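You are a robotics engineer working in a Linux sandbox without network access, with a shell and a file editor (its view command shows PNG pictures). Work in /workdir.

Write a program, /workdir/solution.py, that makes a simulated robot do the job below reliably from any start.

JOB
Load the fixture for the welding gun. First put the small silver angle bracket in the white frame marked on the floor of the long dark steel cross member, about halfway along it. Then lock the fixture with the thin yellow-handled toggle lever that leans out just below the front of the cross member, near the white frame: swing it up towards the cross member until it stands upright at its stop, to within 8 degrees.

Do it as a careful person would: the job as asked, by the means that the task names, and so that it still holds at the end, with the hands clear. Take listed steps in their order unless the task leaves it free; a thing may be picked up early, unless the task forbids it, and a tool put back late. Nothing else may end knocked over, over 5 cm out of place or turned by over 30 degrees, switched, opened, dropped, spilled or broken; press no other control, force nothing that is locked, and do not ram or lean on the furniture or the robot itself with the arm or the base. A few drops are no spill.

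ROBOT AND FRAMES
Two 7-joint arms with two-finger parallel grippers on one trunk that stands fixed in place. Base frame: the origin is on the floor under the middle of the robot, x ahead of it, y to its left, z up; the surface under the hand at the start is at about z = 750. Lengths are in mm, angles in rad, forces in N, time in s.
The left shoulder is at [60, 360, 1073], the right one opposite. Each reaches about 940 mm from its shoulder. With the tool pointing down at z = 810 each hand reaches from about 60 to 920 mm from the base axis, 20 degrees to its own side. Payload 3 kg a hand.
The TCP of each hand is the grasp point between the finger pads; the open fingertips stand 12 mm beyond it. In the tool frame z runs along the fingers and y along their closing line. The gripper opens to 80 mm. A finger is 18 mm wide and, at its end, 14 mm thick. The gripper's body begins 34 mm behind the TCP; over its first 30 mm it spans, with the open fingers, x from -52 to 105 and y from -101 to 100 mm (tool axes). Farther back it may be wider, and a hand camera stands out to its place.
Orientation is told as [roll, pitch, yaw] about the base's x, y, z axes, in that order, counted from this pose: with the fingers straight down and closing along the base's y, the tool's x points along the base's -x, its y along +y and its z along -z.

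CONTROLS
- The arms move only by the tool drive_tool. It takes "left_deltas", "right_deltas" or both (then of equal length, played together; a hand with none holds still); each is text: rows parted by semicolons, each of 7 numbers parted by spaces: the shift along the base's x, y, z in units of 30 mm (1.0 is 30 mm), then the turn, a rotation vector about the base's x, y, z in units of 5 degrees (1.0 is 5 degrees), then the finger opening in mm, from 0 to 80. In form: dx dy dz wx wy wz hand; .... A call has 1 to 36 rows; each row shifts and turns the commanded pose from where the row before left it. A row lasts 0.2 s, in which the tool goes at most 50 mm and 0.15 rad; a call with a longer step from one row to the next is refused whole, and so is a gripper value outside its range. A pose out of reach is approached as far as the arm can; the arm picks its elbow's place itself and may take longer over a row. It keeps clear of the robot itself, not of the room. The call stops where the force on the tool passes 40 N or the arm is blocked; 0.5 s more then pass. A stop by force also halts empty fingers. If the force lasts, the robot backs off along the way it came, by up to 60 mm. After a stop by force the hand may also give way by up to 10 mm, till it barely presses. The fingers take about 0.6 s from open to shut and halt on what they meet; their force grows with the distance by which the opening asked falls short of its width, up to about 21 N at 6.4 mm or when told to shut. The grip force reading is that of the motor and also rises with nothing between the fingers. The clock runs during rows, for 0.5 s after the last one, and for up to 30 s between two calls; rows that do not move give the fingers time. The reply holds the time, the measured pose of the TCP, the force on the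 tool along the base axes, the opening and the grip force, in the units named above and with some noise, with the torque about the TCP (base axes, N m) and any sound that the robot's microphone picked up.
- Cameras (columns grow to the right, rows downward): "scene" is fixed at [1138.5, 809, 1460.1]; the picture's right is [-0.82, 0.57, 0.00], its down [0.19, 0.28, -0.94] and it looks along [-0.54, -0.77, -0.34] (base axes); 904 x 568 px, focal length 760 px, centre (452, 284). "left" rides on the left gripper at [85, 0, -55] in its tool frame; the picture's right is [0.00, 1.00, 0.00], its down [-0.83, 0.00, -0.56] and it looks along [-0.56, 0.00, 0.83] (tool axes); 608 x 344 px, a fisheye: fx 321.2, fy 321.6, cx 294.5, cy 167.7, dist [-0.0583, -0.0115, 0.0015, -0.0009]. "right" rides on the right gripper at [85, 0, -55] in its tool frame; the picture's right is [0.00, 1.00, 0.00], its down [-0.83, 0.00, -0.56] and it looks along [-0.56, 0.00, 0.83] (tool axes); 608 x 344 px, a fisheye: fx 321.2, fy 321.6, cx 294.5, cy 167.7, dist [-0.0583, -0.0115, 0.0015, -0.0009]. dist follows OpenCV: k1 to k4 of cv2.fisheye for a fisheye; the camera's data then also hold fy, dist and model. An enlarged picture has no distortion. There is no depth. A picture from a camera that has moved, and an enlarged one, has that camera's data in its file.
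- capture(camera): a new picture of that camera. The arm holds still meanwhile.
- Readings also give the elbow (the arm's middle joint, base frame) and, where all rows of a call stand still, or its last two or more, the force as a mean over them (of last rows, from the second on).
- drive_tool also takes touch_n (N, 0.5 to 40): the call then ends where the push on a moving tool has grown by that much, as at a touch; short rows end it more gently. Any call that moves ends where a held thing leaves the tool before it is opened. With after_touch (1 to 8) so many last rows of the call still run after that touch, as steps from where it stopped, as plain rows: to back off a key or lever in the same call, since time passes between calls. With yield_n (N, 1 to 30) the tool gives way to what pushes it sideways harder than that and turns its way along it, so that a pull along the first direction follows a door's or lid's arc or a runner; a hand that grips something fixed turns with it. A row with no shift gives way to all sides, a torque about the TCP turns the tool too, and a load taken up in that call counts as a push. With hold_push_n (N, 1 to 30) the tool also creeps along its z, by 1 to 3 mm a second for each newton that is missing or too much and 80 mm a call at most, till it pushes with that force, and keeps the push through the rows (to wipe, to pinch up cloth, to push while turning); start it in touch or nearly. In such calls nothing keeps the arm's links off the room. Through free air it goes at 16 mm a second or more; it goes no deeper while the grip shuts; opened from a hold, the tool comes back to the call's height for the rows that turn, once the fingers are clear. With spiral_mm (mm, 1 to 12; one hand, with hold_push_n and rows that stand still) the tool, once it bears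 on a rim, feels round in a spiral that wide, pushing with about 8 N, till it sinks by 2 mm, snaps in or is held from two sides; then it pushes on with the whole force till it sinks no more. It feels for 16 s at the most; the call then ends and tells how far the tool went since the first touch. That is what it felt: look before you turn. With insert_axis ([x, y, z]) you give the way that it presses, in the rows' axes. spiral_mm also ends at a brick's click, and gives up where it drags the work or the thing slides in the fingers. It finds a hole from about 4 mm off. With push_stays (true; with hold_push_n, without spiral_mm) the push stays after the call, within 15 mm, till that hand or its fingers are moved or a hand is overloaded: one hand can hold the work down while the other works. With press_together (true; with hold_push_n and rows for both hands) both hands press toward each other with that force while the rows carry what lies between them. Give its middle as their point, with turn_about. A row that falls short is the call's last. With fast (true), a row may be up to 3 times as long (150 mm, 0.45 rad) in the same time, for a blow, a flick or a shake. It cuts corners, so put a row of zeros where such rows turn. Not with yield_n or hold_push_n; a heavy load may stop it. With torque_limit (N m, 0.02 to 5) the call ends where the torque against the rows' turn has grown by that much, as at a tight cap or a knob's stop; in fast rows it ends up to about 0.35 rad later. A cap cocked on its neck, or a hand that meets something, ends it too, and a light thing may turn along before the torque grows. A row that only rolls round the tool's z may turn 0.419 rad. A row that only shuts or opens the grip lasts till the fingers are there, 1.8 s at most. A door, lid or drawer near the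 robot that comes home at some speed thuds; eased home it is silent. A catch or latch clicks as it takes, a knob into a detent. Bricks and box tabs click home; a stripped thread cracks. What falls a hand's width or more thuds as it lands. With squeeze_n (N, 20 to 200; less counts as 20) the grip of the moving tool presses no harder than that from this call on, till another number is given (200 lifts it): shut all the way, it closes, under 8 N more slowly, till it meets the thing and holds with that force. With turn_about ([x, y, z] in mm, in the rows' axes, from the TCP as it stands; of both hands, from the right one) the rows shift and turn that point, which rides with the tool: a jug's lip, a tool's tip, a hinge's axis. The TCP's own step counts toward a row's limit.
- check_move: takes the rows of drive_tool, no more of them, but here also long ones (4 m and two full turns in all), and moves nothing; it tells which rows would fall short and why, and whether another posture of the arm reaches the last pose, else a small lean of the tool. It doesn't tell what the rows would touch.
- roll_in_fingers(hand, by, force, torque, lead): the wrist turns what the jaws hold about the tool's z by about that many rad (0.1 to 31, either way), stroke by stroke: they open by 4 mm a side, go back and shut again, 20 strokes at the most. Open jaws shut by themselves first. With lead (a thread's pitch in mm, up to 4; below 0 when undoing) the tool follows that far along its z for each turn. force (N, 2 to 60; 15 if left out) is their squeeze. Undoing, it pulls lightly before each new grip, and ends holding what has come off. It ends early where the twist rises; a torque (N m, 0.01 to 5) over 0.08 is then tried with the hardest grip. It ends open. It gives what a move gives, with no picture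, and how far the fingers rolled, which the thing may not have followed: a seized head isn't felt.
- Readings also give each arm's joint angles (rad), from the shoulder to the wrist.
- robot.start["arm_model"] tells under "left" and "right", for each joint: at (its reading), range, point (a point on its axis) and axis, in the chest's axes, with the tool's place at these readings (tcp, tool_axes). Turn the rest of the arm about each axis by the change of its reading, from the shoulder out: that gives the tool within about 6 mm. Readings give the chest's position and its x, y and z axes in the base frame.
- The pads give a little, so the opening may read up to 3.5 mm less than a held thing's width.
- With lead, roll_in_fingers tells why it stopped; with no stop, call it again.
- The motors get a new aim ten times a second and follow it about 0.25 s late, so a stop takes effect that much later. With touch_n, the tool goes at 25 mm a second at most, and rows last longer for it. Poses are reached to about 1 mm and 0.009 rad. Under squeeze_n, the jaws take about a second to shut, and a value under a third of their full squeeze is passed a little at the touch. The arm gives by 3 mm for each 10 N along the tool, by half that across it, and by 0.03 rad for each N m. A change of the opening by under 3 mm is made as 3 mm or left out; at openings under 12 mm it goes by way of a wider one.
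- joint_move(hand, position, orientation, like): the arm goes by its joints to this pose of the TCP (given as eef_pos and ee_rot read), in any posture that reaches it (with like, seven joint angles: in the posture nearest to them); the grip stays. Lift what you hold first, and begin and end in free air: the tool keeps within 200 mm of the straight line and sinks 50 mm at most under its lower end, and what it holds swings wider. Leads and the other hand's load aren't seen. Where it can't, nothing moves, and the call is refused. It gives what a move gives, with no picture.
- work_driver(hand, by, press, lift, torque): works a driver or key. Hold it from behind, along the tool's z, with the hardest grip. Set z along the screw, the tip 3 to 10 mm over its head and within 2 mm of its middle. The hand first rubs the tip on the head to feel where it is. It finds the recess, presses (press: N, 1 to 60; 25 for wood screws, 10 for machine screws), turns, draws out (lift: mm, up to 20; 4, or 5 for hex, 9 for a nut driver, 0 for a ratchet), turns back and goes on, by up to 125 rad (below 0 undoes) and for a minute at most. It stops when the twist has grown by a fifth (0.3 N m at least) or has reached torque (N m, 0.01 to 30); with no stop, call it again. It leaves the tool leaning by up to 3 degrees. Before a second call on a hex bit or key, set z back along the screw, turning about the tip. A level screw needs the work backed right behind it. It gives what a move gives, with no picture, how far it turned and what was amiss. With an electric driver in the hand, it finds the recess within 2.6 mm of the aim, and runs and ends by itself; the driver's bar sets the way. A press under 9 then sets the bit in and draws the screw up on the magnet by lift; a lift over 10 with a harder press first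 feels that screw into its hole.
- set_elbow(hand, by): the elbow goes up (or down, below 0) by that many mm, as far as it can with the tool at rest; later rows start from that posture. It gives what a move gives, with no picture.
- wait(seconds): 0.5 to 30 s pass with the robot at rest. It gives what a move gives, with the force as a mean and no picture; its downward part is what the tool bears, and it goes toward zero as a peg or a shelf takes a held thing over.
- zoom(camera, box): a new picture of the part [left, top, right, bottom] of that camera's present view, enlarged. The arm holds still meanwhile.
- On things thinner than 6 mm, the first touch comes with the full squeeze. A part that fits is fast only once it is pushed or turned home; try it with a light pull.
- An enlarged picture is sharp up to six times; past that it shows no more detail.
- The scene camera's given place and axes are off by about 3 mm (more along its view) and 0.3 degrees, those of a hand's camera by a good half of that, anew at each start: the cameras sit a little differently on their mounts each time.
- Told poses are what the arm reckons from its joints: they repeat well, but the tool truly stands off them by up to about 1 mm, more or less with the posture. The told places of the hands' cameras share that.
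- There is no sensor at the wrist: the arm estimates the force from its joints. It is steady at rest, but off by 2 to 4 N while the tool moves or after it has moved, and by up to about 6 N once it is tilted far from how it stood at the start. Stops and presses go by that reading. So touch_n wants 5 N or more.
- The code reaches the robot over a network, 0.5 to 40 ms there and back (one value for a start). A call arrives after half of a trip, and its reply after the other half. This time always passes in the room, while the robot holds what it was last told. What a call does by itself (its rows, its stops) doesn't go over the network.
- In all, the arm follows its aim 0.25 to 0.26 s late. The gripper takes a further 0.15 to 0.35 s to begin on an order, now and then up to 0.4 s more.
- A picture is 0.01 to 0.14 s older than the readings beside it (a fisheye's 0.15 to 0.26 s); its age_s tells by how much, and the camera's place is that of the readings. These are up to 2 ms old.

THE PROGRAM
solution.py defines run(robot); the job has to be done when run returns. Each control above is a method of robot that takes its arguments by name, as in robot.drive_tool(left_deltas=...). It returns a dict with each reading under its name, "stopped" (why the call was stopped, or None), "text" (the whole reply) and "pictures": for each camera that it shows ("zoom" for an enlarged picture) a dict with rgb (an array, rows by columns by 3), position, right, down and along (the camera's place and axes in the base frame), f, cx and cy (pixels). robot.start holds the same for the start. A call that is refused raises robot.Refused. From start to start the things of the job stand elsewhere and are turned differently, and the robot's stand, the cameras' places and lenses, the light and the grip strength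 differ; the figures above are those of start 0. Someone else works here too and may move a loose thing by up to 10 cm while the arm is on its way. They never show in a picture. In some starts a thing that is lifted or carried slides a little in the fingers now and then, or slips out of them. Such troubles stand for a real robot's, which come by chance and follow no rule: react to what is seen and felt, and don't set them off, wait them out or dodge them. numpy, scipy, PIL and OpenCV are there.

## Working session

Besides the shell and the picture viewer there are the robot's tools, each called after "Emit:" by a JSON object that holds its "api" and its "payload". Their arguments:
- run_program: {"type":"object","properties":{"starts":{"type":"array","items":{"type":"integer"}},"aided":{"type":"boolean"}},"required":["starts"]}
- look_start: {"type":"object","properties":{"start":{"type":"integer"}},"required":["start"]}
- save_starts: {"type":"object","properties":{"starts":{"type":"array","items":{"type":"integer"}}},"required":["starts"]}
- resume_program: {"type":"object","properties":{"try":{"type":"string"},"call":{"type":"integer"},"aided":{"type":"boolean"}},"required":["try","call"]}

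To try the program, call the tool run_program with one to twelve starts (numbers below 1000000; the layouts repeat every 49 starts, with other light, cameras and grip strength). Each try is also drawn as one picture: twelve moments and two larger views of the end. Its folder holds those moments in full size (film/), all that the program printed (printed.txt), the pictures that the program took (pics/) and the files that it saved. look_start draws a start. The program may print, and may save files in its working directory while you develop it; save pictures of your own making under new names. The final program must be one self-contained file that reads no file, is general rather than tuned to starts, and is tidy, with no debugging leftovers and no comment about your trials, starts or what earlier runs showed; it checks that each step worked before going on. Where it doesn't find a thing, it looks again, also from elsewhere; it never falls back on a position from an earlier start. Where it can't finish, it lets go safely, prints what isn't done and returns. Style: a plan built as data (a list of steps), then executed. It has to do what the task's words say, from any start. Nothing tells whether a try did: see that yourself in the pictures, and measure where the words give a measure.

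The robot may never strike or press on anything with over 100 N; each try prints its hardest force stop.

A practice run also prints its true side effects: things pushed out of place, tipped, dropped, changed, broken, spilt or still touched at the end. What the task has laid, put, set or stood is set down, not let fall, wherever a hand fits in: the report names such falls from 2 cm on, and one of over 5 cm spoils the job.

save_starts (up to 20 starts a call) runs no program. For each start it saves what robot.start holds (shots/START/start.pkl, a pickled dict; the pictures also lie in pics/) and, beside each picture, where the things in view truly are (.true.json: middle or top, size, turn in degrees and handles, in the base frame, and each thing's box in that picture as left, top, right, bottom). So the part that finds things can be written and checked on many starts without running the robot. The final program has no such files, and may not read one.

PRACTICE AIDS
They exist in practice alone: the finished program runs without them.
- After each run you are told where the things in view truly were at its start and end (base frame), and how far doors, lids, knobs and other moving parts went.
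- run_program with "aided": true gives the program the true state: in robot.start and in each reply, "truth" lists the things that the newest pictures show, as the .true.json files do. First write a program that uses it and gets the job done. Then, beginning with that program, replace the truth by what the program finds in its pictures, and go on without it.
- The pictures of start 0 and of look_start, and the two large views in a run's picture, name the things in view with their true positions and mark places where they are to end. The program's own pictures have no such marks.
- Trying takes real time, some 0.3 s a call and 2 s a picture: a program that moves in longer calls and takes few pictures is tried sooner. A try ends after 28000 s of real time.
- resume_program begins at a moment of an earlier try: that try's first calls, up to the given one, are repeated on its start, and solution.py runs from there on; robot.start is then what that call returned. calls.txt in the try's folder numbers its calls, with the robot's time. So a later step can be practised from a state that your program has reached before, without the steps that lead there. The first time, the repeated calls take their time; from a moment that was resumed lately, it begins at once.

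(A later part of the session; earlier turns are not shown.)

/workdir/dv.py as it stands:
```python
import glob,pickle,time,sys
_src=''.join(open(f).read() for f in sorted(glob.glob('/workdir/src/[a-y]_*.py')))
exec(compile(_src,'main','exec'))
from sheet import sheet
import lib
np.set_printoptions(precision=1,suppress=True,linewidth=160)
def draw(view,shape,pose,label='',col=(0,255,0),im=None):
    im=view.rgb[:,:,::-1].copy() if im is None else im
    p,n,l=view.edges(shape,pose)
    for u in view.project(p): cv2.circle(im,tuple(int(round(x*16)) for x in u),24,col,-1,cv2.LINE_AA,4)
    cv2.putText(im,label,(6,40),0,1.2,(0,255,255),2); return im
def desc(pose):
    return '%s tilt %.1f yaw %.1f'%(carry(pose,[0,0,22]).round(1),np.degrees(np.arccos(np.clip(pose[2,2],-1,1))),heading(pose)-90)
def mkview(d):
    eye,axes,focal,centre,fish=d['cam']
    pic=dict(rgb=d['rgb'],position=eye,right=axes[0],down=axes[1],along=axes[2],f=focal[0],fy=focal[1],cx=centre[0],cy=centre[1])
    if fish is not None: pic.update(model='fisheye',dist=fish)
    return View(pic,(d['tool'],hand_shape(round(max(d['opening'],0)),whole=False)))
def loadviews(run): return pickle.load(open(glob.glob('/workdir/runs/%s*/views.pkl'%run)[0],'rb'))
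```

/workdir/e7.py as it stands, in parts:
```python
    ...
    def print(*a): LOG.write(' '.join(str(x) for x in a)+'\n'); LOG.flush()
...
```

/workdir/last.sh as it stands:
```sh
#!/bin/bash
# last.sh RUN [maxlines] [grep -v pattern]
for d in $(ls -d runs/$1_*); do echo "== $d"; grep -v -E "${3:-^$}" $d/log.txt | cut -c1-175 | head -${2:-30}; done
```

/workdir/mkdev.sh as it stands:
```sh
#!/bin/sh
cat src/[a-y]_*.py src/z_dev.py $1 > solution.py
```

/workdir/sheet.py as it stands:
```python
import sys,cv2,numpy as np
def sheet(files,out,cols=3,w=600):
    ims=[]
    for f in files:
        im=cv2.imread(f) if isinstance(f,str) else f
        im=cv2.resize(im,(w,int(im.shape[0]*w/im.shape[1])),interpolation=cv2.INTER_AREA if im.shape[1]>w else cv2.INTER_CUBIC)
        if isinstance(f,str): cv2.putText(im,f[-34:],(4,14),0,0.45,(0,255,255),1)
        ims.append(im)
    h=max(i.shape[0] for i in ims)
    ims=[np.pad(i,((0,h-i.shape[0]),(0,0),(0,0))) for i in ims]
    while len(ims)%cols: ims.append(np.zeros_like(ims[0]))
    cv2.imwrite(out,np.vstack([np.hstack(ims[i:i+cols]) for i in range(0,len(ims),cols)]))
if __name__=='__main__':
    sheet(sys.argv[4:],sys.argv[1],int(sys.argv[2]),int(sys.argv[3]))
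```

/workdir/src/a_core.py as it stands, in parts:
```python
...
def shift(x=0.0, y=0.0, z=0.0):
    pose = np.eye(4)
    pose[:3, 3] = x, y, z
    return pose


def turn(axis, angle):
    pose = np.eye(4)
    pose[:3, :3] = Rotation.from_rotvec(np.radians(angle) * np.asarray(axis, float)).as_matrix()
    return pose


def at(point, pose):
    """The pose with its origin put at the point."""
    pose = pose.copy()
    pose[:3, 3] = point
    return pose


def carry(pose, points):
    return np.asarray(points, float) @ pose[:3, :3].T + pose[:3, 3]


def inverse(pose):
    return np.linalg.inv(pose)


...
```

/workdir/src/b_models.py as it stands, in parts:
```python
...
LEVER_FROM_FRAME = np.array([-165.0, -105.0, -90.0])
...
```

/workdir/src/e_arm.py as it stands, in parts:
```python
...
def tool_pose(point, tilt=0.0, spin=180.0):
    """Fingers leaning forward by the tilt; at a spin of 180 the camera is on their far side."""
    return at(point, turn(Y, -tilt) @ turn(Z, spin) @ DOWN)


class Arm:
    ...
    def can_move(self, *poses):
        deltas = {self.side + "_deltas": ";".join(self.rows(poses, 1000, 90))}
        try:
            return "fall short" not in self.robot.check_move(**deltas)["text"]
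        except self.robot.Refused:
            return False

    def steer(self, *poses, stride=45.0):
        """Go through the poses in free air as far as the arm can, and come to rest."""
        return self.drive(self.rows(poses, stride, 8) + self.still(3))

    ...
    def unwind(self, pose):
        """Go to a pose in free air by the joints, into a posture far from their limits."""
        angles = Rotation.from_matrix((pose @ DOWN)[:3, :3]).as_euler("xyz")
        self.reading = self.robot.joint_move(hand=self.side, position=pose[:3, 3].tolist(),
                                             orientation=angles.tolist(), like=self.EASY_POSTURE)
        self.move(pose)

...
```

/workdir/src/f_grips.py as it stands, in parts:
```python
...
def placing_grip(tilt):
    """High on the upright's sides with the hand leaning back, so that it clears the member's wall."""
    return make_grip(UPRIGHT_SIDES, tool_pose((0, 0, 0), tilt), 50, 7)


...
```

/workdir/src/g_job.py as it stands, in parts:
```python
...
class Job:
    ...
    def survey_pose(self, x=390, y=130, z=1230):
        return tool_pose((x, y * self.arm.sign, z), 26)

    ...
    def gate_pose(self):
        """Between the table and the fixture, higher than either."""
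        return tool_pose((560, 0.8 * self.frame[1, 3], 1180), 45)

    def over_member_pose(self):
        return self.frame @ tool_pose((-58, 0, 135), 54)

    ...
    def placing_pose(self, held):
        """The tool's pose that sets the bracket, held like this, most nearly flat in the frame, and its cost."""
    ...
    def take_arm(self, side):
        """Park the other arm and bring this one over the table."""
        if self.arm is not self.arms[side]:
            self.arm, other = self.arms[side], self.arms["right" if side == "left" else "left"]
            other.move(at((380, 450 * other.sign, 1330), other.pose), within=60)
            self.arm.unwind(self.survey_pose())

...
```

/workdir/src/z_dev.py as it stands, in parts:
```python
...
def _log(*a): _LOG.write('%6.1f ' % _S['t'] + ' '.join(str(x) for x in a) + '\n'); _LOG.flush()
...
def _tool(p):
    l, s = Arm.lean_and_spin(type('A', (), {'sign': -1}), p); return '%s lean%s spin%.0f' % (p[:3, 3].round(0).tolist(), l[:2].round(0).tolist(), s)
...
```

Emit:
{"api": "run_program", "payload": {"starts": [0,2], "aided": true}}

```text
start 0: the program ran to its end; ended at 100 s after 63 calls; force stops 0; side effects: none; picture: runs/019_start0/film.png
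truly, at the start (base frame, mm): reinforcing bracket middle [320.0, -85.0, 775.0], turned -90.0 degrees; white frame in the cross member top [970.0, 220.0, 1043.0], turned -90.0 degrees; yellow toggle lever middle [779.0, 116.0, 992.0], turned to 60.0 degrees (shut 0.0, open 60.0)
truly, at the end (base frame, mm): reinforcing bracket middle [970.0, 219.0, 1065.0], turned -90.0 degrees; white frame in the cross member top [970.0, 220.0, 1043.0], turned -90.0 degrees; yellow toggle lever middle [826.0, 116.0, 993.0], turned to -0.1 degrees (shut 0.0, open 60.0); steel cross member middle [970.0, 200.0, 1070.0], turned -90.0 degrees; worn electrode cap middle [530.0, 65.0, 761.0], turned -90.0 degrees; worn electrode cap middle [550.0, 20.0, 761.0], turned -90.0 degrees
truly, parts that move: yellow toggle lever turns from 0 (shut) to 60 (open) degrees: 60 at the start, -0.1 to 60 on the way, -0.1 at the end; green weld button slides from 0 (shut) to 4 (open) mm: -0 at the start, -0 to -0 on the way, -0 at the end; white jaw button slides from 0 (shut) to 4 (open) mm: -0 at the start, -0 to -0 on the way, -0 at the end; inner left clamp arm turns from -3 (shut) to 100 (open) degrees: -0.4 at the start, -0.4 to -0.4 on the way, -0.4 at the end; clamp switch turns from 0 (shut) to 60 (open) degrees: 0 at the start, 0 to 0 on the way, 0 at the end; blue reset button slides from 0 (shut) to 4 (open) mm: -0 at the start, -0 to -0 on the way, -0 at the end; weld switch turns from 0 (shut) to 60 (open) degrees: 0 at the start, 0 to 0 on the way, 0 at the end; zero count button slides from 0 (shut) to 4 (open) mm: -0 at the start, -0 to -0 on the way, -0 at the end
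The bracket is in the white frame and the lever is locked.

start 2: the program ran to its end; ended at 101 s after 63 calls; force stops 0; side effects: none; picture: runs/019_start2/film.png
truly, at the start (base frame, mm): reinforcing bracket middle [320.0, -26.0, 775.0], turned -90.0 degrees; white frame in the cross member top [970.0, 220.0, 1043.0], turned -90.0 degrees; yellow toggle lever middle [779.0, 116.0, 992.0], turned to 60.0 degrees (shut 0.0, open 60.0)
truly, at the end (base frame, mm): reinforcing bracket middle [969.0, 220.0, 1065.0], turned -90.0 degrees; white frame in the cross member top [970.0, 220.0, 1043.0], turned -90.0 degrees; yellow toggle lever middle [826.0, 116.0, 993.0], turned to -0.1 degrees (shut 0.0, open 60.0); steel cross member middle [970.0, 200.0, 1070.0], turned -90.0 degrees; worn electrode cap middle [530.0, 65.0, 761.0], turned -90.0 degrees; worn electrode cap middle [550.0, 20.0, 761.0], turned -90.0 degrees; worn electrode cap middle [530.0, -25.0, 761.0], turned -90.0 degrees
truly, parts that move: yellow toggle lever turns from 0 (shut) to 60 (open) degrees: 60 at the start, -0.1 to 60 on the way, -0.1 at the end; green weld button slides from 0 (shut) to 4 (open) mm: -0 at the start, -0 to -0 on the way, -0 at the end; white jaw button slides from 0 (shut) to 4 (open) mm: -0 at the start, -0 to -0 on the way, -0 at the end; inner left clamp arm turns from -3 (shut) to 100 (open) degrees: -0.4 at the start, -0.4 to -0.4 on the way, -0.4 at the end; clamp switch turns from 0 (shut) to 60 (open) degrees: 0 at the start, 0 to 0 on the way, 0 at the end; blue reset button slides from 0 (shut) to 4 (open) mm: -0 at the start, -0 to -0 on the way, -0 at the end; weld switch turns from 0 (shut) to 60 (open) degrees: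 0 at the start, 0 to 0 on the way, 0 at the end; upper electrode arm turns from -11 (shut) to 4 (open) degrees: 0 at the start, 0 to 0 on the way, 0 at the end
The bracket is in the white frame and the lever is locked.
```

```bash
cd /workdir && ./last.sh 019 32 "search b|legs"
```

```text
== runs/019_start0
  11.1   search frame 9 1 [969.7, 217.8, 1069.5] t0.0 y-90.0 0.77 279
  16.8 == find_frame ok [ 969.9  217.6 1047. ] y0.0 0.83 (16s real)
  28.5 found [321.9, -87.7, 775.7] t0.8 y-90.0 | true [320.0, -85.0, 775.0] t0 y-90.0
  28.5 route [339.0, -88.0, 792.0] lean[0.0, -46.0] spin180 -> [560.0, 174.0, 1180.0] lean[0.0, -45.0] spin180 2 clear 18.8
  36.2 track [319.7, -86.4, 773.5] t0.5 y-90.0 0.73 | true [320.0, -85.0, 775.0] t0 y-90.0
  41.5 track [319.6, -86.3, 774.5] t0.5 y-90.1 0.70 | true [320.0, -85.0, 775.0] t0 y-90.0
  51.7 == fetch_bracket ok  (32s real)
  55.0 held [897.0, 216.5, 1164.2] t9.0 y-90.8 0.65 | true [897.0, 218.0, 1164.0] t8 y-91.0 cost 5.0 th0 44.8 o 49.6
  55.0 == carry_to_frame ok [ 970.7  218.  1044.5] y-0.0 0.83 (8s real)
  59.5 held [968.3, 218.5, 1085.4] t11.0 y-90.3 0.55 | true [968.0, 220.0, 1084.0] t10 y-90.0 cost 6.9 th0 44.3 o 49.6
  61.4 held [967.9, 217.9, 1073.9] t9.8 y-89.9 0.72 | true [968.0, 219.0, 1074.0] t9 y-90.0 cost 5.9 th0 44.8 o 49.6
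  66.7 let go [982.0, 218.0, 1086.0] lean[1.0, -55.0] spin181 aim [982.2, 219.0, 1088.8]
  66.7 == set_in_frame ok  (14s real)
  68.6 == check_bracket ok  (3s real)
  73.5   search handle 56 2 [785.8, 114.0, 962.7] t59.9 y-90.0 0.69 62
  73.5 == find_lever ok  (7s real)
  92.0 == swing_lever ok  (13s real)
  95.7   search handle 56 2 [804.3, 114.1, 975.3] t0.1 y-90.0 0.76 67
  95.7 lever [804.3 114.1 953.3] 0.1 | true ([804.0, 116.0, 952.0], -0.1)
  95.7 == check_lever ok  (7s real)
 100.2 == clear_hands ok  (3s real)
== runs/019_start2
  11.0   search frame 9 1 [972.3, 218.2, 1066.9] t0.0 y-90.0 0.79 287
  16.6 == find_frame ok [ 972.6  218.2 1044.3] y-0.0 0.84 (16s real)
  28.4 found [322.7, -27.3, 772.9] t0.5 y-89.9 | true [320.0, -26.0, 775.0] t0 y-90.0
  28.4 route [340.0, -27.0, 789.0] lean[0.0, -42.0] spin180 -> [560.0, 175.0, 1180.0] lean[0.0, -45.0] spin180 2 clear 20.9
  36.8 track [322.1, -26.5, 771.9] t0.3 y-90.1 0.72 | true [320.0, -26.0, 775.0] t0 y-90.0
  42.1 track [322.1, -26.6, 773.0] t0.4 y-90.1 0.71 | true [320.0, -26.0, 775.0] t0 y-90.0
  52.0 == fetch_bracket ok  (33s real)
  55.4 held [899.7, 216.3, 1160.6] t11.8 y-89.7 0.65 | true [897.0, 217.0, 1162.0] t12 y-90.0 cost 8.1 th0 42.5 o 49.4
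  55.4 == carry_to_frame ok [ 972.9  218.7 1042.5] y-0.1 0.82 (7s real)
  60.0 held [968.9, 219.0, 1083.1] t13.3 y-90.4 0.71 | true [966.0, 220.0, 1085.0] t13 y-90.0 cost 8.0 th0 42.3 o 49.4
  62.0 held [970.9, 218.3, 1072.7] t10.5 y-89.9 0.57 | true [967.0, 220.0, 1075.0] t12 y-90.0 cost 5.7 th0 44.6 o 49.4
  67.2 let go [983.0, 219.0, 1085.0] lean[-0.0, -55.0] spin180 aim [983.0, 219.9, 1088.1]
  67.2 == set_in_frame ok  (14s real)
  69.2 == check_bracket ok  (3s real)
  74.0   search handle 56 2 [787.9, 114.9, 962.2] t60.3 y-90.1 0.74 72
  74.0 == find_lever ok  (7s real)
  88.6   stop: stopped in row 5 (left hand): the force on the tool changed by as much as was asked; the c
  93.2 == swing_lever ok  (14s real)
  97.1   search handle 56 2 [806.5, 114.8, 973.5] t0.0 y-90.1 0.76 68
  97.1 lever [806.5 114.8 951.5] -0.0 | true ([804.0, 116.0, 952.0], -0.1)
  97.1 == check_lever ok  (7s real)
 100.9 == clear_hands ok  (2s real)
```

Emit:
{"api": "run_program", "payload": {"starts": [7,25,17,26,23,5], "aided": true}}

```text
start 7: the program ran to its end; ended at 285 s after 195 calls; force stops 0; side effects: none; picture: runs/020_start7/film.png
truly, at the start (base frame, mm): reinforcing bracket middle [251.0, 300.0, 775.0], turned -90.0 degrees; white frame in the cross member top [970.0, 420.0, 1043.0], turned -90.0 degrees; yellow toggle lever middle [779.0, 316.0, 992.0], turned to 60.0 degrees (shut 0.0, open 60.0)
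truly, at the end (base frame, mm): reinforcing bracket middle [967.0, 420.0, 1065.0], turned -90.0 degrees; white frame in the cross member top [970.0, 420.0, 1043.0], turned -90.0 degrees; yellow toggle lever middle [779.0, 316.0, 992.0], turned to 60.0 degrees (shut 0.0, open 60.0); worn electrode cap middle [530.0, 265.0, 761.0], turned -90.0 degrees; steel cross member middle [970.0, 400.0, 1070.0], turned -90.0 degrees; worn electrode cap middle [550.0, 220.0, 761.0], turned -90.0 degrees
truly, parts that move: yellow toggle lever turns from 0 (shut) to 60 (open) degrees: 60 at the start, 60 to 60 on the way, 60 at the end; inner right clamp arm turns from -3 (shut) to 100 (open) degrees: -0.4 at the start, -0.4 to -0.4 on the way, -0.4 at the end; white jaw button slides from 0 (shut) to 4 (open) mm: -0 at the start, -0 to -0 on the way, -0 at the end; green weld button slides from 0 (shut) to 4 (open) mm: -0 at the start, -0 to -0 on the way, -0 at the end; clamp switch turns from 0 (shut) to 60 (open) degrees: 0 at the start, 0 to 0 on the way, 0 at the end; blue reset button slides from 0 (shut) to 4 (open) mm: -0 at the start, -0 to -0 on the way, -0 at the end; weld switch turns from 0 (shut) to 60 (open) degrees: 0 at the start, 0 to 0 on the way, 0 at the end; zero count button slides from 0 (shut) to 4 (open) mm: -0 at the start, -0 to -0 on the way, -0 at the end
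Could not pick up the bracket: the left hand fell short of its aim
Could not pick up the bracket: stopped in row 5 (left hand): the held thing left the tool; the commanded pose is now the measured one
Could not swing the lever upright: the left hand fell short of its aim
Could not swing the lever upright: the left hand fell short of its aim
Could not swing the lever upright: the left hand fell short of its aim
Not done: swing the lever upright; see that the lever stands upright; take the hands clear

start 25: the program ran to its end; ended at 201 s after 160 calls; force stops 0; side effects: none; picture: runs/020_start25/film.png
truly, at the start (base frame, mm): reinforcing bracket middle [274.0, -300.0, 775.0], turned -90.0 degrees; white frame in the cross member top [970.0, -180.0, 1043.0], turned -90.0 degrees; yellow toggle lever middle [779.0, -284.0, 992.0], turned to 60.0 degrees (shut 0.0, open 60.0)
truly, at the end (base frame, mm): reinforcing bracket middle [969.0, -179.0, 1065.0], turned -91.0 degrees; white frame in the cross member top [970.0, -180.0, 1043.0], turned -90.0 degrees; yellow toggle lever middle [826.0, -284.0, 993.0], turned to -0.1 degrees (shut 0.0, open 60.0); steel cross member middle [970.0, -200.0, 1070.0], turned -90.0 degrees
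truly, parts that move: yellow toggle lever turns from 0 (shut) to 60 (open) degrees: 60 at the start, -0.1 to 60 on the way, -0.1 at the end; outer left clamp arm turns from -3 (shut) to 100 (open) degrees: -0.4 at the start, -0.4 to -0.4 on the way, -0.4 at the end; inner left clamp arm turns from -3 (shut) to 100 (open) degrees: -0.4 at the start, -0.4 to -0.4 on the way, -0.4 at the end; green weld button slides from 0 (shut) to 4 (open) mm: -0 at the start, -0 to -0 on the way, -0 at the end; white jaw button slides from 0 (shut) to 4 (open) mm: -0 at the start, -0 to -0 on the way, -0 at the end; inner right clamp arm turns from -3 (shut) to 100 (open) degrees: -0.4 at the start, -0.4 to -0.4 on the way, -0.4 at the end; upper electrode arm turns from -11 (shut) to 4 (open) degrees: 0 at the start, 0 to 0 on the way, 0 at the end
Could not pick up the bracket: the fingers met something on their way down to the bracket
The bracket is in the white frame and the lever is locked.

start 17: the program ran to its end; ended at 107 s after 64 calls; force stops 0; side effects: none; picture: runs/020_start17/film.png
truly, at the start (base frame, mm): reinforcing bracket middle [320.0, 292.0, 775.0], turned -90.0 degrees; white frame in the cross member top [970.0, 320.0, 1043.0], turned -90.0 degrees; yellow toggle lever middle [779.0, 216.0, 992.0], turned to 60.0 degrees (shut 0.0, open 60.0)
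truly, at the end (base frame, mm): reinforcing bracket middle [971.0, 320.0, 1065.0], turned -90.0 degrees; white frame in the cross member top [970.0, 320.0, 1043.0], turned -90.0 degrees; yellow toggle lever middle [826.0, 216.0, 993.0], turned to -0.1 degrees (shut 0.0, open 60.0); steel cross member middle [970.0, 300.0, 1070.0], turned -90.0 degrees; worn electrode cap middle [530.0, 165.0, 761.0], turned -90.0 degrees; worn electrode cap middle [550.0, 120.0, 761.0], turned -90.0 degrees
truly, parts that move: yellow toggle lever turns from 0 (shut) to 60 (open) degrees: 60 at the start, -0.1 to 60 on the way, -0.1 at the end; inner left clamp arm turns from -3 (shut) to 100 (open) degrees: -0.4 at the start, -0.4 to -0.4 on the way, -0.4 at the end; upper electrode arm turns from -11 (shut) to 4 (open) degrees: 0 at the start, 0 to 0 on the way, 0 at the end; inner right clamp arm turns from -3 (shut) to 100 (open) degrees: -0.4 at the start, -0.4 to -0.4 on the way, -0.4 at the end; outer left clamp arm turns from -3 (shut) to 100 (open) degrees: -0.4 at the start, -0.4 to -0.4 on the way, -0.4 at the end
The bracket is in the white frame and the lever is locked.

start 26: the program ran to its end; ended at 134 s after 83 calls; force stops 0; side effects: none; picture: runs/020_start26/film.png
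truly, at the start (base frame, mm): reinforcing bracket middle [320.0, 299.0, 775.0], turned -90.0 degrees; white frame in the cross member top [970.0, 320.0, 1043.0], turned -90.0 degrees; yellow toggle lever middle [779.0, 216.0, 992.0], turned to 60.0 degrees (shut 0.0, open 60.0)
truly, at the end (base frame, mm): reinforcing bracket middle [970.0, 320.0, 1065.0], turned -90.0 degrees; yellow toggle lever middle [826.0, 216.0, 993.0], turned to -0.1 degrees (shut 0.0, open 60.0); worn electrode cap middle [530.0, 165.0, 761.0], turned -90.0 degrees; steel cross member middle [970.0, 300.0, 1070.0], turned -90.0 degrees; worn electrode cap middle [550.0, 120.0, 761.0], turned -90.0 degrees
truly, parts that move: yellow toggle lever turns from 0 (shut) to 60 (open) degrees: 60 at the start, -0.1 to 60 on the way, -0.1 at the end; green weld button slides from 0 (shut) to 4 (open) mm: -0 at the start, -0 to -0 on the way, -0 at the end; white jaw button slides from 0 (shut) to 4 (open) mm: -0 at the start, -0 to -0 on the way, -0 at the end; inner left clamp arm turns from -3 (shut) to 100 (open) degrees: -0.4 at the start, -0.4 to -0.4 on the way, -0.4 at the end; upper electrode arm turns from -11 (shut) to 4 (open) degrees: 0 at the start, 0 to 0 on the way, 0 at the end; inner right clamp arm turns from -3 (shut) to 100 (open) degrees: -0.4 at the start, -0.4 to -0.4 on the way, -0.4 at the end; outer left clamp arm turns from -3 (shut) to 100 (open) degrees: -0.4 at the start, -0.4 to -0.4 on the way, -0.4 at the end
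Could not pick up the bracket: the bracket is not where it was
The bracket is in the white frame and the lever is locked.

start 23: the program ran to its end; ended at 103 s after 63 calls; force stops 0; side effects: none; picture: runs/020_start23/film.png
truly, at the start (base frame, mm): reinforcing bracket middle [320.0, -53.0, 775.0], turned -90.0 degrees; white frame in the cross member top [970.0, 170.0, 1043.0], turned -90.0 degrees; yellow toggle lever middle [779.0, 66.0, 992.0], turned to 60.0 degrees (shut 0.0, open 60.0)
truly, at the end (base frame, mm): reinforcing bracket middle [969.0, 170.0, 1065.0], turned -90.0 degrees; white frame in the cross member top [970.0, 170.0, 1043.0], turned -90.0 degrees; yellow toggle lever middle [826.0, 66.0, 993.0], turned to -0.1 degrees (shut 0.0, open 60.0); steel cross member middle [970.0, 150.0, 1070.0], turned -90.0 degrees; worn electrode cap middle [530.0, 15.0, 761.0], turned -90.0 degrees
truly, parts that move: yellow toggle lever turns from 0 (shut) to 60 (open) degrees: 60 at the start, -0.1 to 60 on the way, -0.1 at the end; green weld button slides from 0 (shut) to 4 (open) mm: -0 at the start, -0 to -0 on the way, -0 at the end; white jaw button slides from 0 (shut) to 4 (open) mm: -0 at the start, -0 to -0 on the way, -0 at the end; inner left clamp arm turns from -3 (shut) to 100 (open) degrees: -0.4 at the start, -0.4 to -0.4 on the way, -0.4 at the end; clamp switch turns from 0 (shut) to 60 (open) degrees: 0 at the start, 0 to 0 on the way, 0 at the end; blue reset button slides from 0 (shut) to 4 (open) mm: -0 at the start, -0 to -0 on the way, -0 at the end; upper electrode arm turns from -11 (shut) to 4 (open) degrees: 0 at the start, 0 to 0 on the way, 0 at the end; inner right clamp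 arm turns from -3 (shut) to 100 (open) degrees: -0.4 at the start, -0.4 to -0.4 on the way, -0.4 at the end
The bracket is in the white frame and the lever is locked.

start 5: the program ran to its end; ended at 207 s after 136 calls; force stops 0; side effects: none; picture: runs/020_start5/film.png
truly, at the start (base frame, mm): reinforcing bracket middle [320.0, 27.0, 775.0], turned -90.0 degrees; white frame in the cross member top [970.0, 220.0, 1043.0], turned -90.0 degrees; yellow toggle lever middle [779.0, 116.0, 992.0], turned to 60.0 degrees (shut 0.0, open 60.0)
truly, at the end (base frame, mm): reinforcing bracket middle [970.0, 220.0, 1065.0], turned -90.0 degrees; white frame in the cross member top [970.0, 220.0, 1043.0], turned -90.0 degrees; yellow toggle lever middle [826.0, 116.0, 993.0], turned to -0.1 degrees (shut 0.0, open 60.0); steel cross member middle [970.0, 200.0, 1070.0], turned -90.0 degrees; worn electrode cap middle [530.0, 65.0, 761.0], turned -90.0 degrees; worn electrode cap middle [550.0, 20.0, 761.0], turned -90.0 degrees
truly, parts that move: yellow toggle lever turns from 0 (shut) to 60 (open) degrees: 60 at the start, -0.1 to 60 on the way, -0.1 at the end; green weld button slides from 0 (shut) to 4 (open) mm: -0 at the start, -0 to -0 on the way, -0 at the end; inner left clamp arm turns from -3 (shut) to 100 (open) degrees: -0.4 at the start, -0.4 to -0.4 on the way, -0.4 at the end; clamp switch turns from 0 (shut) to 60 (open) degrees: 0 at the start, 0 to 0 on the way, 0 at the end; blue reset button slides from 0 (shut) to 4 (open) mm: -0 at the start, -0 to -0 on the way, -0 at the end; upper electrode arm turns from -11 (shut) to 4 (open) degrees: 0 at the start, 0 to 0 on the way, 0 at the end; inner right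 clamp arm turns from -3 (shut) to 100 (open) degrees: -0.4 at the start, -0.4 to -0.4 on the way, -0.4 at the end; outer left clamp arm turns from -3 (shut) to 100 (open) degrees: -0.4 at the start, -0.4 to -0.4 on the way, -0.4 at the end
Could not pick up the bracket: stopped in row 6 (left hand): the held thing left the tool; the commanded pose is now the measured one
Could not pick up the bracket: stopped in row 13 (left hand): the held thing left the tool; the commanded pose is now the measured one
Could not pick up the bracket: stopped in row 6 (left hand): the held thing left the tool; the commanded pose is now the measured one
The bracket is in the white frame and the lever is locked.
```

```bash
cd /workdir && ./last.sh 020 24 "search|legs|track| ok |check:|lever"
```

```text
== runs/020_start17
  28.5 found [319.4, 292.3, 777.4] t0.5 y-89.9 | true [320.0, 292.0, 775.0] t0 y-90.0
  28.5 route [337.0, 292.0, 794.0] lean[0.0, -35.0] spin180 -> [560.0, 256.0, 1180.0] lean[0.0, -45.0] spin180 3 clear 26.2
  57.8 held [898.2, 320.0, 1157.6] t22.2 y-90.3 0.62 | true [901.0, 321.0, 1157.0] t22 y-90.0 cost 7.0 th0 31.8 o 48.8
  62.1 held [964.6, 319.9, 1085.3] t14.5 y-89.8 0.52 | true [967.0, 320.0, 1085.0] t14 y-90.0 cost 7.0 th0 32.0 o 48.8
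  64.0 held [964.4, 319.5, 1076.8] t13.9 y-90.3 0.61 | true [967.0, 320.0, 1076.0] t14 y-90.0 cost 7.2 th0 31.8 o 48.8
  69.4 let go [979.0, 320.0, 1089.0] lean[0.0, -46.0] spin180 aim [978.3, 320.4, 1092.6]
== runs/020_start23
  28.5 found [315.1, -53.9, 772.2] t0.3 y-89.9 | true [320.0, -53.0, 775.0] t0 y-90.0
  28.5 route [333.0, -54.0, 789.0] lean[0.0, -35.0] spin180 -> [560.0, 135.0, 1180.0] lean[0.0, -45.0] spin180 2 clear 20.6
  56.1 held [899.5, 167.8, 1150.8] t19.0 y-90.4 0.67 | true [900.0, 169.0, 1155.0] t19 y-91.0 cost 10.8 th0 35.1 o 49.6
  60.5 held [962.5, 168.6, 1082.8] t21.8 y-89.5 0.66 | true [963.0, 170.0, 1086.0] t22 y-90.0 cost 11.0 th0 34.9 o 49.6
  62.3 held [962.6, 168.6, 1072.0] t21.3 y-90.0 0.67 | true [963.0, 170.0, 1077.0] t22 y-90.0 cost 10.5 th0 35.2 o 49.6
  67.7 let go [974.0, 170.0, 1089.0] lean[1.0, -56.0] spin181 aim [973.4, 169.8, 1091.3]
== runs/020_start25
  44.1 found [271.2, -297.9, 773.8] t0.2 y-89.9 | true [274.0, -300.0, 775.0] t0 y-90.0
  44.1 route [292.0, -278.0, 776.0] lean[-10.0, 0.0] spin90 -> [503.0, -110.0, 774.0] lean[-10.0, -0.0] spin90 2 clear 9.4
  62.9   stop: stopped in row 9 (right hand): the force on the tool changed by as much as was asked; the 
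  62.9 == fetch_bracket the fingers met something on their way down to the bracket  last fit [275.7, -295.8, 774.1] t0.4 y-89.9 0.74 | true [274.0, -300.0, 775.0] t0 y-90.0 (4
  80.4 found [271.9, -297.9, 774.2] t0.0 y-90.1 | true [275.0, -300.0, 775.0] t0 y-90.0
  80.4 route [293.0, -298.0, 787.0] lean[0.0, 10.0] spin180 -> [503.0, -130.0, 784.0] lean[0.0, 10.0] spin180 2 clear 20.3
 111.8   stop: stopped in row 10 (right hand): the force on the tool changed by as much as was asked; the
 114.2 let go [503.0, -129.0, 785.0] lean[0.0, 10.0] spin180 aim [503.0, -130.0, 784.5]
 128.9 found [482.3, -127.5, 771.1] t0.4 y-89.5 | true [485.0, -130.0, 772.0] t0 y-90.0
 128.9 route [500.0, -127.0, 788.0] lean[0.0, -38.0] spin180 -> [560.0, -142.0, 1180.0] lean[0.0, -45.0] spin180 2 clear 22.6
 154.3 held [898.5, -175.4, 1157.3] t16.1 y-89.0 0.61 | true [900.0, -178.0, 1159.0] t16 y-89.0 cost 11.3 th0 37.9 o 49.2
 158.4 held [963.7, -177.5, 1084.3] t18.6 y-89.9 0.72 | true [965.0, -180.0, 1086.0] t18 y-90.0 cost 9.2 th0 37.8 o 49.2
 160.2 held [964.2, -178.5, 1077.9] t19.0 y-89.8 0.69 | true [965.0, -181.0, 1077.0] t18 y-90.0 cost 13.6 th0 37.4 o 49.2
 163.5   stop: stopped in row 4 (right hand): the force on the tool changed by as much as was asked; the 
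 165.8 let go [975.0, -180.0, 1090.0] lean[-0.0, -56.0] spin179 aim [975.0, -179.9, 1089.7]
== runs/020_start26
  27.9 found [320.5, 296.1, 773.6] t0.4 y-89.9 | true [320.0, 299.0, 775.0] t0 y-90.0
  27.9 route [339.0, 296.0, 790.0] lean[-0.0, -33.0] spin180 -> [560.0, 254.0, 1180.0] lean[0.0, -45.0] spin180 3 clear 22.0
  36.8 == fetch_bracket the bracket is not where it was  last fit [318.7, 294.3, 777.3] t10.9 y-98.1 0.11 | true [308.0, 242.0, 775.0] t0 y-98.0 (26s real)
  57.9 found [307.8, 239.5, 773.9] t0.5 y-97.6 | true [308.0, 242.0, 775.0] t0 y-98.0
  57.9 route [325.0, 237.0, 790.0] lean[-6.0, -41.0] spin173 -> [560.0, 254.0, 1180.0] lean[0.0, -45.0] spin180 3 clear 21.8
  85.7 held [897.3, 317.8, 1160.8] t12.5 y-90.6 0.64 | true [897.0, 319.0, 1160.0] t12 y-91.0 cost 3.2 th0 41.4 o 49.5
  90.0 held [969.3, 318.8, 1086.0] t7.5 y-90.3 0.65 | true [968.0, 320.0, 1084.0] t8 y-90.0 cost 3.5 th0 41.5 o 49.5
  91.9 held [968.5, 319.0, 1072.8] t7.2 y-90.3 0.79 | true [968.0, 320.0, 1073.0] t7 y-90.0 cost 3.8 th0 41.2 o 49.5
  97.3 let go [984.0, 320.0, 1086.0] lean[0.0, -49.0] spin180 aim [984.0, 319.4, 1089.2]
== runs/020_start5
  28.2 found [318.4, 28.4, 774.6] t0.2 y-90.1 | true [320.0, 27.0, 775.0] t0 y-90.0
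  28.2 route [336.0, 28.0, 791.0] lean[0.0, -46.0] spin180 -> [560.0, 176.0, 1180.0] lean[0.0, -45.0] spin180 2 clear 17.0
  47.6   stop: stopped in row 6 (left hand): the held thing left the tool; the commanded pose is now the 
  47.6   move failed [336.0, 29.0, 846.0] lean[-0.0, -46.0] spin180 aim [336.0, 28.0, 846.0] lean[0.0, -46.0] spin180 [0.375, 0.173, 0.635, 2.642, -1.778, 0.761, -0.529]
  47.6 == fetch_bracket stopped in row 6 (left hand): the held thing left the tool; the commanded pose is now the measured one  last fit [318.7, 27.3, 775.5] t0.2 y-90.1 0.74 
  63.7 found [313.8, 28.7, 775.7] t0.2 y-89.7 | true [315.0, 27.0, 775.0] t0 y-90.0
  63.7 route [331.0, 29.0, 792.0] lean[0.0, -46.0] spin180 -> [560.0, 176.0, 1180.0] lean[0.0, -45.0] spin180 2 clear 22.5
  85.3   stop: stopped in row 13 (left hand): the held thing left the tool; the commanded pose is now the
  85.3   move failed [540.0, 160.0, 1101.0] lean[0.0, -44.0] spin180 aim [560.0, 176.0, 1180.0] lean[0.0, -45.0] spin180 [0.218, -0.319, 0.136, 2.555, -0.892, 0.271, -1.977]
  85.3 == fetch_bracket stopped in row 13 (left hand): the held thing left the tool; the commanded pose is now the measured one  last fit [313.8, 27.7, 775.5] t0.2 y-89.8 0.70
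 100.3 found [511.6, 153.7, 773.1] t0.6 y-92.7 | true [513.0, 153.0, 772.0] t0 y-93.0
 100.3 route [529.0, 153.0, 789.0] lean[-2.0, -47.0] spin177 -> [560.0, 176.0, 1180.0] lean[0.0, -45.0] spin180 2 clear 24.2
 119.4   stop: stopped in row 6 (left hand): the held thing left the tool; the commanded pose is now the 
 119.4   move failed [529.0, 153.0, 844.0] lean[-2.0, -46.0] spin177 aim [529.0, 153.0, 844.0] lean[-2.0, -47.0] spin177 [-0.117, 0.319, 0.518, 2.429, -2.365, 0.511, -0.592]
 119.4 == fetch_bracket stopped in row 6 (left hand): the held thing left the tool; the commanded pose is now the measured one  last fit [511.7, 152.7, 772.1] t0.3 y-92.7 0.81
 135.6 found [533.4, 154.4, 771.7] t0.6 y-110.9 | true [534.0, 154.0, 772.0] t0 y-111.0
 135.6 route [549.0, 148.0, 788.0] lean[-16.0, -44.0] spin159 -> [560.0, 176.0, 1180.0] lean[0.0, -45.0] spin180 2 clear 22.8
 161.6 held [895.0, 221.2, 1161.7] t8.0 y-90.1 0.71 | true [896.0, 221.0, 1161.0] t8 y-90.0 cost 4.9 th0 46.1 o 49.3
 166.0 held [966.9, 220.0, 1084.0] t8.7 y-90.3 0.72 | true [968.0, 220.0, 1083.0] t8 y-90.0 cost 6.2 th0 46.2 o 49.3
 167.8 held [967.0, 220.1, 1074.0] t8.7 y-90.2 0.74 | true [968.0, 220.0, 1074.0] t8 y-90.0 cost 5.2 th0 46.1 o 49.3
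 173.1 let go [982.0, 220.0, 1084.0] lean[-0.0, -55.0] spin181 aim [981.7, 219.5, 1087.7]
== runs/020_start7
  27.9 found [248.3, 300.4, 776.3] t0.5 y-89.8 | true [251.0, 300.0, 775.0] t0 y-90.0
  27.9 route [269.0, 300.0, 789.0] lean[0.0, 20.0] spin180 -> [365.0, 68.0, 794.0] lean[0.0, 5.0] spin180 2 clear 21.1
  41.5   move failed [270.0, 300.0, 830.0] lean[0.0, 18.0] spin180 aim [270.0, 300.0, 790.0] lean[0.0, 18.0] spin180 [1.251, -0.524, -1.344, 3.032, -0.768, 0.766, -2.412]
  41.5 == fetch_bracket the left hand fell short of its aim  last fit [250.0, 300.4, 776.7] t2.2 y-89.9 0.60 | true [251.0, 300.0, 775.0] t0 y-90.0 (37s real)
  57.8 found [248.3, 300.3, 775.8] t0.5 y-89.9 | true [251.0, 300.0, 775.0] t0 y-90.0
  57.8 route [269.0, 300.0, 788.0] lean[0.0, 20.0] spin0 -> [365.0, 68.0, 794.0] lean[0.0, 5.0] spin0 2 clear 12.1
  98.5   stop: stopped in row 7 (left hand): the force on the tool changed by as much as was asked; the c
 100.8 let go [366.0, 68.0, 800.0] lean[0.0, 5.0] spin-0 aim [365.3, 68.0, 794.5]
 119.4 found [348.9, 68.3, 773.3] t0.2 y-90.3 | true [351.0, 67.0, 772.0] t0 y-90.0
 119.4 route [366.0, 68.0, 789.0] lean[-0.0, -46.0] spin180 -> [560.0, 336.0, 1180.0] lean[0.0, -45.0] spin180 2 clear 24.4
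 139.9   stop: stopped in row 5 (left hand): the held thing left the tool; the commanded pose is now the 
 139.9   move failed [450.0, 106.0, 916.0] lean[0.0, -43.0] spin180 aim [560.0, 336.0, 1180.0] lean[0.0, -45.0] spin180 [0.023, -0.026, 0.553, 2.611, -1.848, 0.391, -0.826]
 139.9 == fetch_bracket stopped in row 5 (left hand): the held thing left the tool; the commanded pose is now the measured one  last fit [349.0, 67.8, 773.3] t0.1 y-90.2 0.76 
 155.6 found [475.8, 85.6, 773.2] t90.5 y-85.6 | true [478.0, 84.0, 772.0] t90 y-86.0
 155.6 route [456.0, 84.0, 789.0] lean[-1.0, 10.0] spin184 -> [363.0, 118.0, 771.0] lean[0.0, -50.0] spin180 2 clear 8.0
 181.7   stop: stopped in row 10 (left hand): the force on the tool changed by as much as was asked; the 
 184.0 let go [363.0, 118.0, 771.0] lean[-0.0, -50.0] spin180 aim [363.2, 118.0, 770.6]
 197.8 found [368.7, 118.9, 772.8] t0.3 y-90.5 | true [371.0, 118.0, 772.0] t0 y-90.0
 197.8 route [386.0, 119.0, 789.0] lean[-0.0, -46.0] spin180 -> [560.0, 336.0, 1180.0] lean[0.0, -45.0] spin180 2 clear 24.0
 224.0 held [896.5, 419.9, 1155.1] t16.9 y-89.5 0.67 | true [899.0, 420.0, 1154.0] t17 y-90.0 cost 5.0 th0 37.2 o 48.8
 228.1 held [964.6, 420.2, 1084.0] t10.7 y-90.0 0.66 | true [967.0, 420.0, 1083.0] t11 y-90.0 cost 5.2 th0 37.1 o 48.8
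 230.0 held [964.6, 420.6, 1075.6] t10.2 y-89.9 0.70 | true [967.0, 420.0, 1075.0] t10 y-90.0 cost 5.2 th0 37.2 o 48.8
 235.1 let go [980.0, 420.0, 1090.0] lean[0.0, -48.0] spin180 aim [979.8, 420.2, 1092.3]
 250.8   move failed [686.0, 304.0, 1030.0] lean[1.0, -63.0] spin180 aim [706.0, 316.0, 978.0] lean[0.0, -65.0] spin180 [-2.773, -0.155, 2.845, 2.091, -2.868, 0.209, -0.197]
```

```bash
cd /workdir && cat > p1.py <<'EOF'

def run(robot):
    job = Job(robot); job.take_arm('left'); arm = job.arm
    class T:
        def height(s, p): return np.full(len(p), 750.)
    job.table = T()
    _log('joints', arm.reading['left_joint angles'], arm.reading['left_elbow'], np.round(robot.start['arm_model']['left']['range'], 2).tolist())
    for Fy in (120, 170, 220, 270, 320, 370, 420, 470):
        job.frame = shift(970, Fy, 1043); level = at(carry(job.frame, LEVER_FROM_FRAME), job.frame)
        def behind(angle, distance):
            return level @ tool_pose(carry(turn(Y, -angle), (-distance, 0, 58)), 65) @ shift(-7, 0, -10)
        views = [level @ tool_pose((-125, s, 165), 55) for s in (80, -80)]
        push = [shift(-45, 0, 50) @ behind(60, 14), behind(60, 14) @ shift(z=-30), behind(60, 14), behind(33, 7), behind(0, 7)]
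        place = job.placing_pose(inverse(placing_grip(36).tool))[0]
        pl = [job.over_member_pose(), place, job.over_member_pose()] if place is not None else [job.over_member_pose()]
        g = job.gate_pose()
        _log(Fy, [arm.can_move(*p) for p in ([g, *pl], [g, *views, *push], [g, *views[::-1], *push], [g, *push], [g, *pl, *views, *push], [g, *pl, *views[::-1], *push])])
    for Fy in (220, 420):
        job.frame = shift(970, Fy, 1043); level = at(carry(job.frame, LEVER_FROM_FRAME), job.frame)
        arm.unwind(job.survey_pose())
        for p in [job.gate_pose()] + [level @ tool_pose((-125, s, 165), 55) for s in (80, -80)] + [shift(-60, 0, 60) @ behind(60, 14), shift(-120, 0, 0) @ behind(60, 14), job.gate_pose()]:
            arm.steer(p); _log(Fy, _tool(arm.pose), arm.reading['left_joint angles'], arm.reading['left_elbow'])
EOF
./mkdev.sh p1.py
```

```text
(no output)
```

Emit:
{"api": "run_program", "payload": {"starts": [7], "aided": true}}

```text
start 7: the program ran to its end; ended at 44 s after 67 calls; force stops 0; side effects: none; picture: runs/021_start7/film.png
truly, at the start (base frame, mm): reinforcing bracket middle [251.0, 300.0, 775.0], turned -90.0 degrees; white frame in the cross member top [970.0, 420.0, 1043.0], turned -90.0 degrees; yellow toggle lever middle [779.0, 316.0, 992.0], turned to 60.0 degrees (shut 0.0, open 60.0)
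truly, at the end (base frame, mm): reinforcing bracket middle [251.0, 300.0, 775.0], turned -90.0 degrees; white frame in the cross member top [970.0, 420.0, 1043.0], turned -90.0 degrees; yellow toggle lever middle [779.0, 316.0, 992.0], turned to 60.0 degrees (shut 0.0, open 60.0); worn electrode cap middle [530.0, 265.0, 761.0], turned -90.0 degrees; steel cross member middle [970.0, 400.0, 1070.0], turned -90.0 degrees; worn electrode cap middle [550.0, 220.0, 761.0], turned -90.0 degrees
truly, parts that move: yellow toggle lever turns from 0 (shut) to 60 (open) degrees: 60 at the start, 60 to 60 on the way, 60 at the end; inner right clamp arm turns from -3 (shut) to 100 (open) degrees: -0.4 at the start, -0.4 to -0.4 on the way, -0.4 at the end; outer right clamp arm turns from -3 (shut) to 100 (open) degrees: -0.4 at the start, -0.4 to -0.4 on the way, -0.4 at the end
```

```bash
cd /workdir && cat runs/021*/log.txt | cut -c1-250; grep -A12 "set_in_frame ok" runs/020_start7/log.txt | cut -c1-200 | head -14
```

```text
   0.0 joints [0.55, -0.719, 0.127, 2.438, -0.215, 1.063, -2.414] [-70.9, 428.0, 1365.2] [[-2.86, 2.86], [-1.73, 1.73], [-2.86, 2.86], [0.1, 3.04], [-2.86, 2.86], [-0.58, 3.12], [-3.65, 2.08]]
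   0.0 120 [True, True, True, True, True, True]
   0.0 170 [True, True, True, True, True, True]
   0.0 220 [True, True, True, True, True, True]
   0.0 270 [True, True, True, True, True, True]
   0.0 320 [True, True, True, True, True, True]
   0.0 370 [True, True, True, True, True, True]
   0.0 420 [True, True, True, True, True, True]
   0.0 470 [True, True, False, True, True, True]
   0.0 220 [560.0, 176.0, 1180.0] lean[0.0, -45.0] spin180 [0.283, -0.387, 0.068, 2.456, -0.611, 0.394, -2.3] [17.1, 366.9, 1397.1]
   0.0 220 [681.0, 195.0, 1118.0] lean[-0.0, -55.0] spin180 [-0.023, 0.038, 0.194, 2.135, -1.492, 0.147, -1.552] [153.1, 346.0, 1386.0]
   0.0 220 [679.0, 35.0, 1118.0] lean[-0.0, -55.0] spin180 [0.168, 0.194, 0.344, 1.937, -1.367, 0.457, -1.552] [190.9, 309.8, 1368.1]
   0.0 220 [676.0, 115.0, 1028.0] lean[-0.0, -65.0] spin180 [0.141, 0.222, 0.257, 2.08, -2.173, 0.461, -0.798] [203.0, 318.9, 1364.3]
   0.0 220 [616.0, 115.0, 967.0] lean[0.0, -65.0] spin180 [0.176, 0.192, 0.291, 2.278, -2.288, 0.609, -0.595] [191.8, 312.1, 1368.1]
   0.0 220 [560.0, 176.0, 1180.0] lean[-0.0, -45.0] spin180 [0.344, -0.384, 0.007, 2.452, -0.675, 0.396, -2.253] [21.1, 373.0, 1396.9]
   0.0 420 [560.0, 336.0, 1181.0] lean[0.0, -45.0] spin180 [0.332, -0.52, -0.312, 2.583, -0.527, 0.302, -2.705] [-16.0, 413.1, 1385.9]
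   0.0 420 [680.0, 395.0, 1118.0] lean[-0.0, -55.0] spin180 [1.393, -0.063, -1.508, 2.393, -0.304, -0.209, -2.957] [138.1, 389.1, 1389.0]
   0.0 420 [680.0, 235.0, 1118.0] lean[0.0, -55.0] spin180 [1.669, 0.246, -1.602, 2.307, -0.656, -0.147, -2.25] [135.0, 277.9, 1380.0]
   0.0 420 [676.0, 314.0, 1028.0] lean[0.0, -65.0] spin180 [-0.374, 0.127, 0.433, 2.157, -2.857, 0.278, -0.3] [178.9, 368.9, 1376.6]
   0.0 420 [616.0, 316.0, 968.0] lean[0.0, -65.0] spin180 [-1.25, 0.236, 1.307, 2.423, -2.848, 0.515, -0.445] [165.0, 425.1, 1375.0]
   0.0 420 [560.0, 336.0, 1180.0] lean[0.0, -45.0] spin180 [-2.309, 0.675, 2.386, 2.522, -1.065, 0.513, -2.337] [-0.2, 510.1, 1357.0]
 235.1 == set_in_frame ok  (12s real)
 237.1   search bracket 3 1 [965.3, 420.4, 1066.9] t0.0 y-90.1 0.66 93
 237.1 == check_bracket ok  (2s real)
 244.1   search handle 56 2 [782.9, 316.3, 962.1] t60.4 y-89.8 0.71 66
 244.1 == find_lever ok  (8s real)
 250.8   move failed [686.0, 304.0, 1030.0] lean[1.0, -63.0] spin180 aim [706.0, 316.0, 978.0] lean[0.0, -65.0] spin180 [-2.773, -0.155, 2.845, 2.091, -2.868, 0.209, -0.197]
 250.8 == swing_lever the left hand fell short of its aim  (3s real)
 255.2 == put_aside ok  (2s real)
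 260.0   search handle 56 2 [782.9, 316.6, 963.4] t60.4 y-89.9 0.72 68
 260.0 == find_lever ok  (7s real)
 265.6   move failed [686.0, 305.0, 1031.0] lean[1.0, -64.0] spin181 aim [705.0, 316.0, 980.0] lean[0.0, -65.0] spin180 [-2.789, -0.154, 2.857, 2.093, -2.854, 0.213, -0.208]
 265.6 == swing_lever the left hand fell short of its aim  (3s real)
 270.1 == put_aside ok  (2s real)
```

```bash
cd /workdir && ls runs/020_start7/film runs/020_start17/film | head -40; python - <<'EOF'
import cv2,numpy as np
a=cv2.imread('/workdir/shots/7/pics/000_scene.png'); 
import glob
print(glob.glob('/workdir/shots/7/pics/*'))
from dv import *
D=loadviews('020_start7')
L=[d for d in D if len(d['aim'])>1 and d['aim'][1]==190][:2]
print([d['t'] for d in L])
f=sorted(glob.glob('/workdir/runs/020_start17/film/*'))
b=cv2.imread(f[-3]); print(b.shape)
ims=[cv2.resize(d['rgb'][:,:,::-1].astype(np.uint8),(500,500)) for d in L]
cv2.imwrite('/workdir/v/a.png',np.hstack(ims+[cv2.resize(b,(int(b.shape[1]*500/b.shape[0]),500))]))
EOF
```

```text
runs/020_start17/film:
00_0s.png
01_14s.png
02_19s.png
03_32s.png
04_44s.png
05_50s.png
06_64s.png
07_69s.png
08_81s.png
09_94s.png
10_101s.png
11_107s.png

runs/020_start7/film:
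00_0s.png
01_19s.png
02_39s.png
03_58s.png
04_79s.png
05_98s.png
06_127s.png
07_150s.png
08_179s.png
09_215s.png
10_255s.png
11_285s.png
['/workdir/shots/7/pics/000_scene.png', '/workdir/shots/7/pics/000_left.json', '/workdir/shots/7/pics/000_left.png', '/workdir/shots/7/pics/000_scene.json', '/workdir/shots/7/pics/000_scene.true.json', '/workdir/shots/7/pics/000_right.true.json', '/workdir/shots/7/pics/000_right.png', '/workdir/shots/7/pics/000_left.true.json', '/workdir/shots/7/pics/000_right.json']
[240.9, 244.1]
(400, 640, 3)
```

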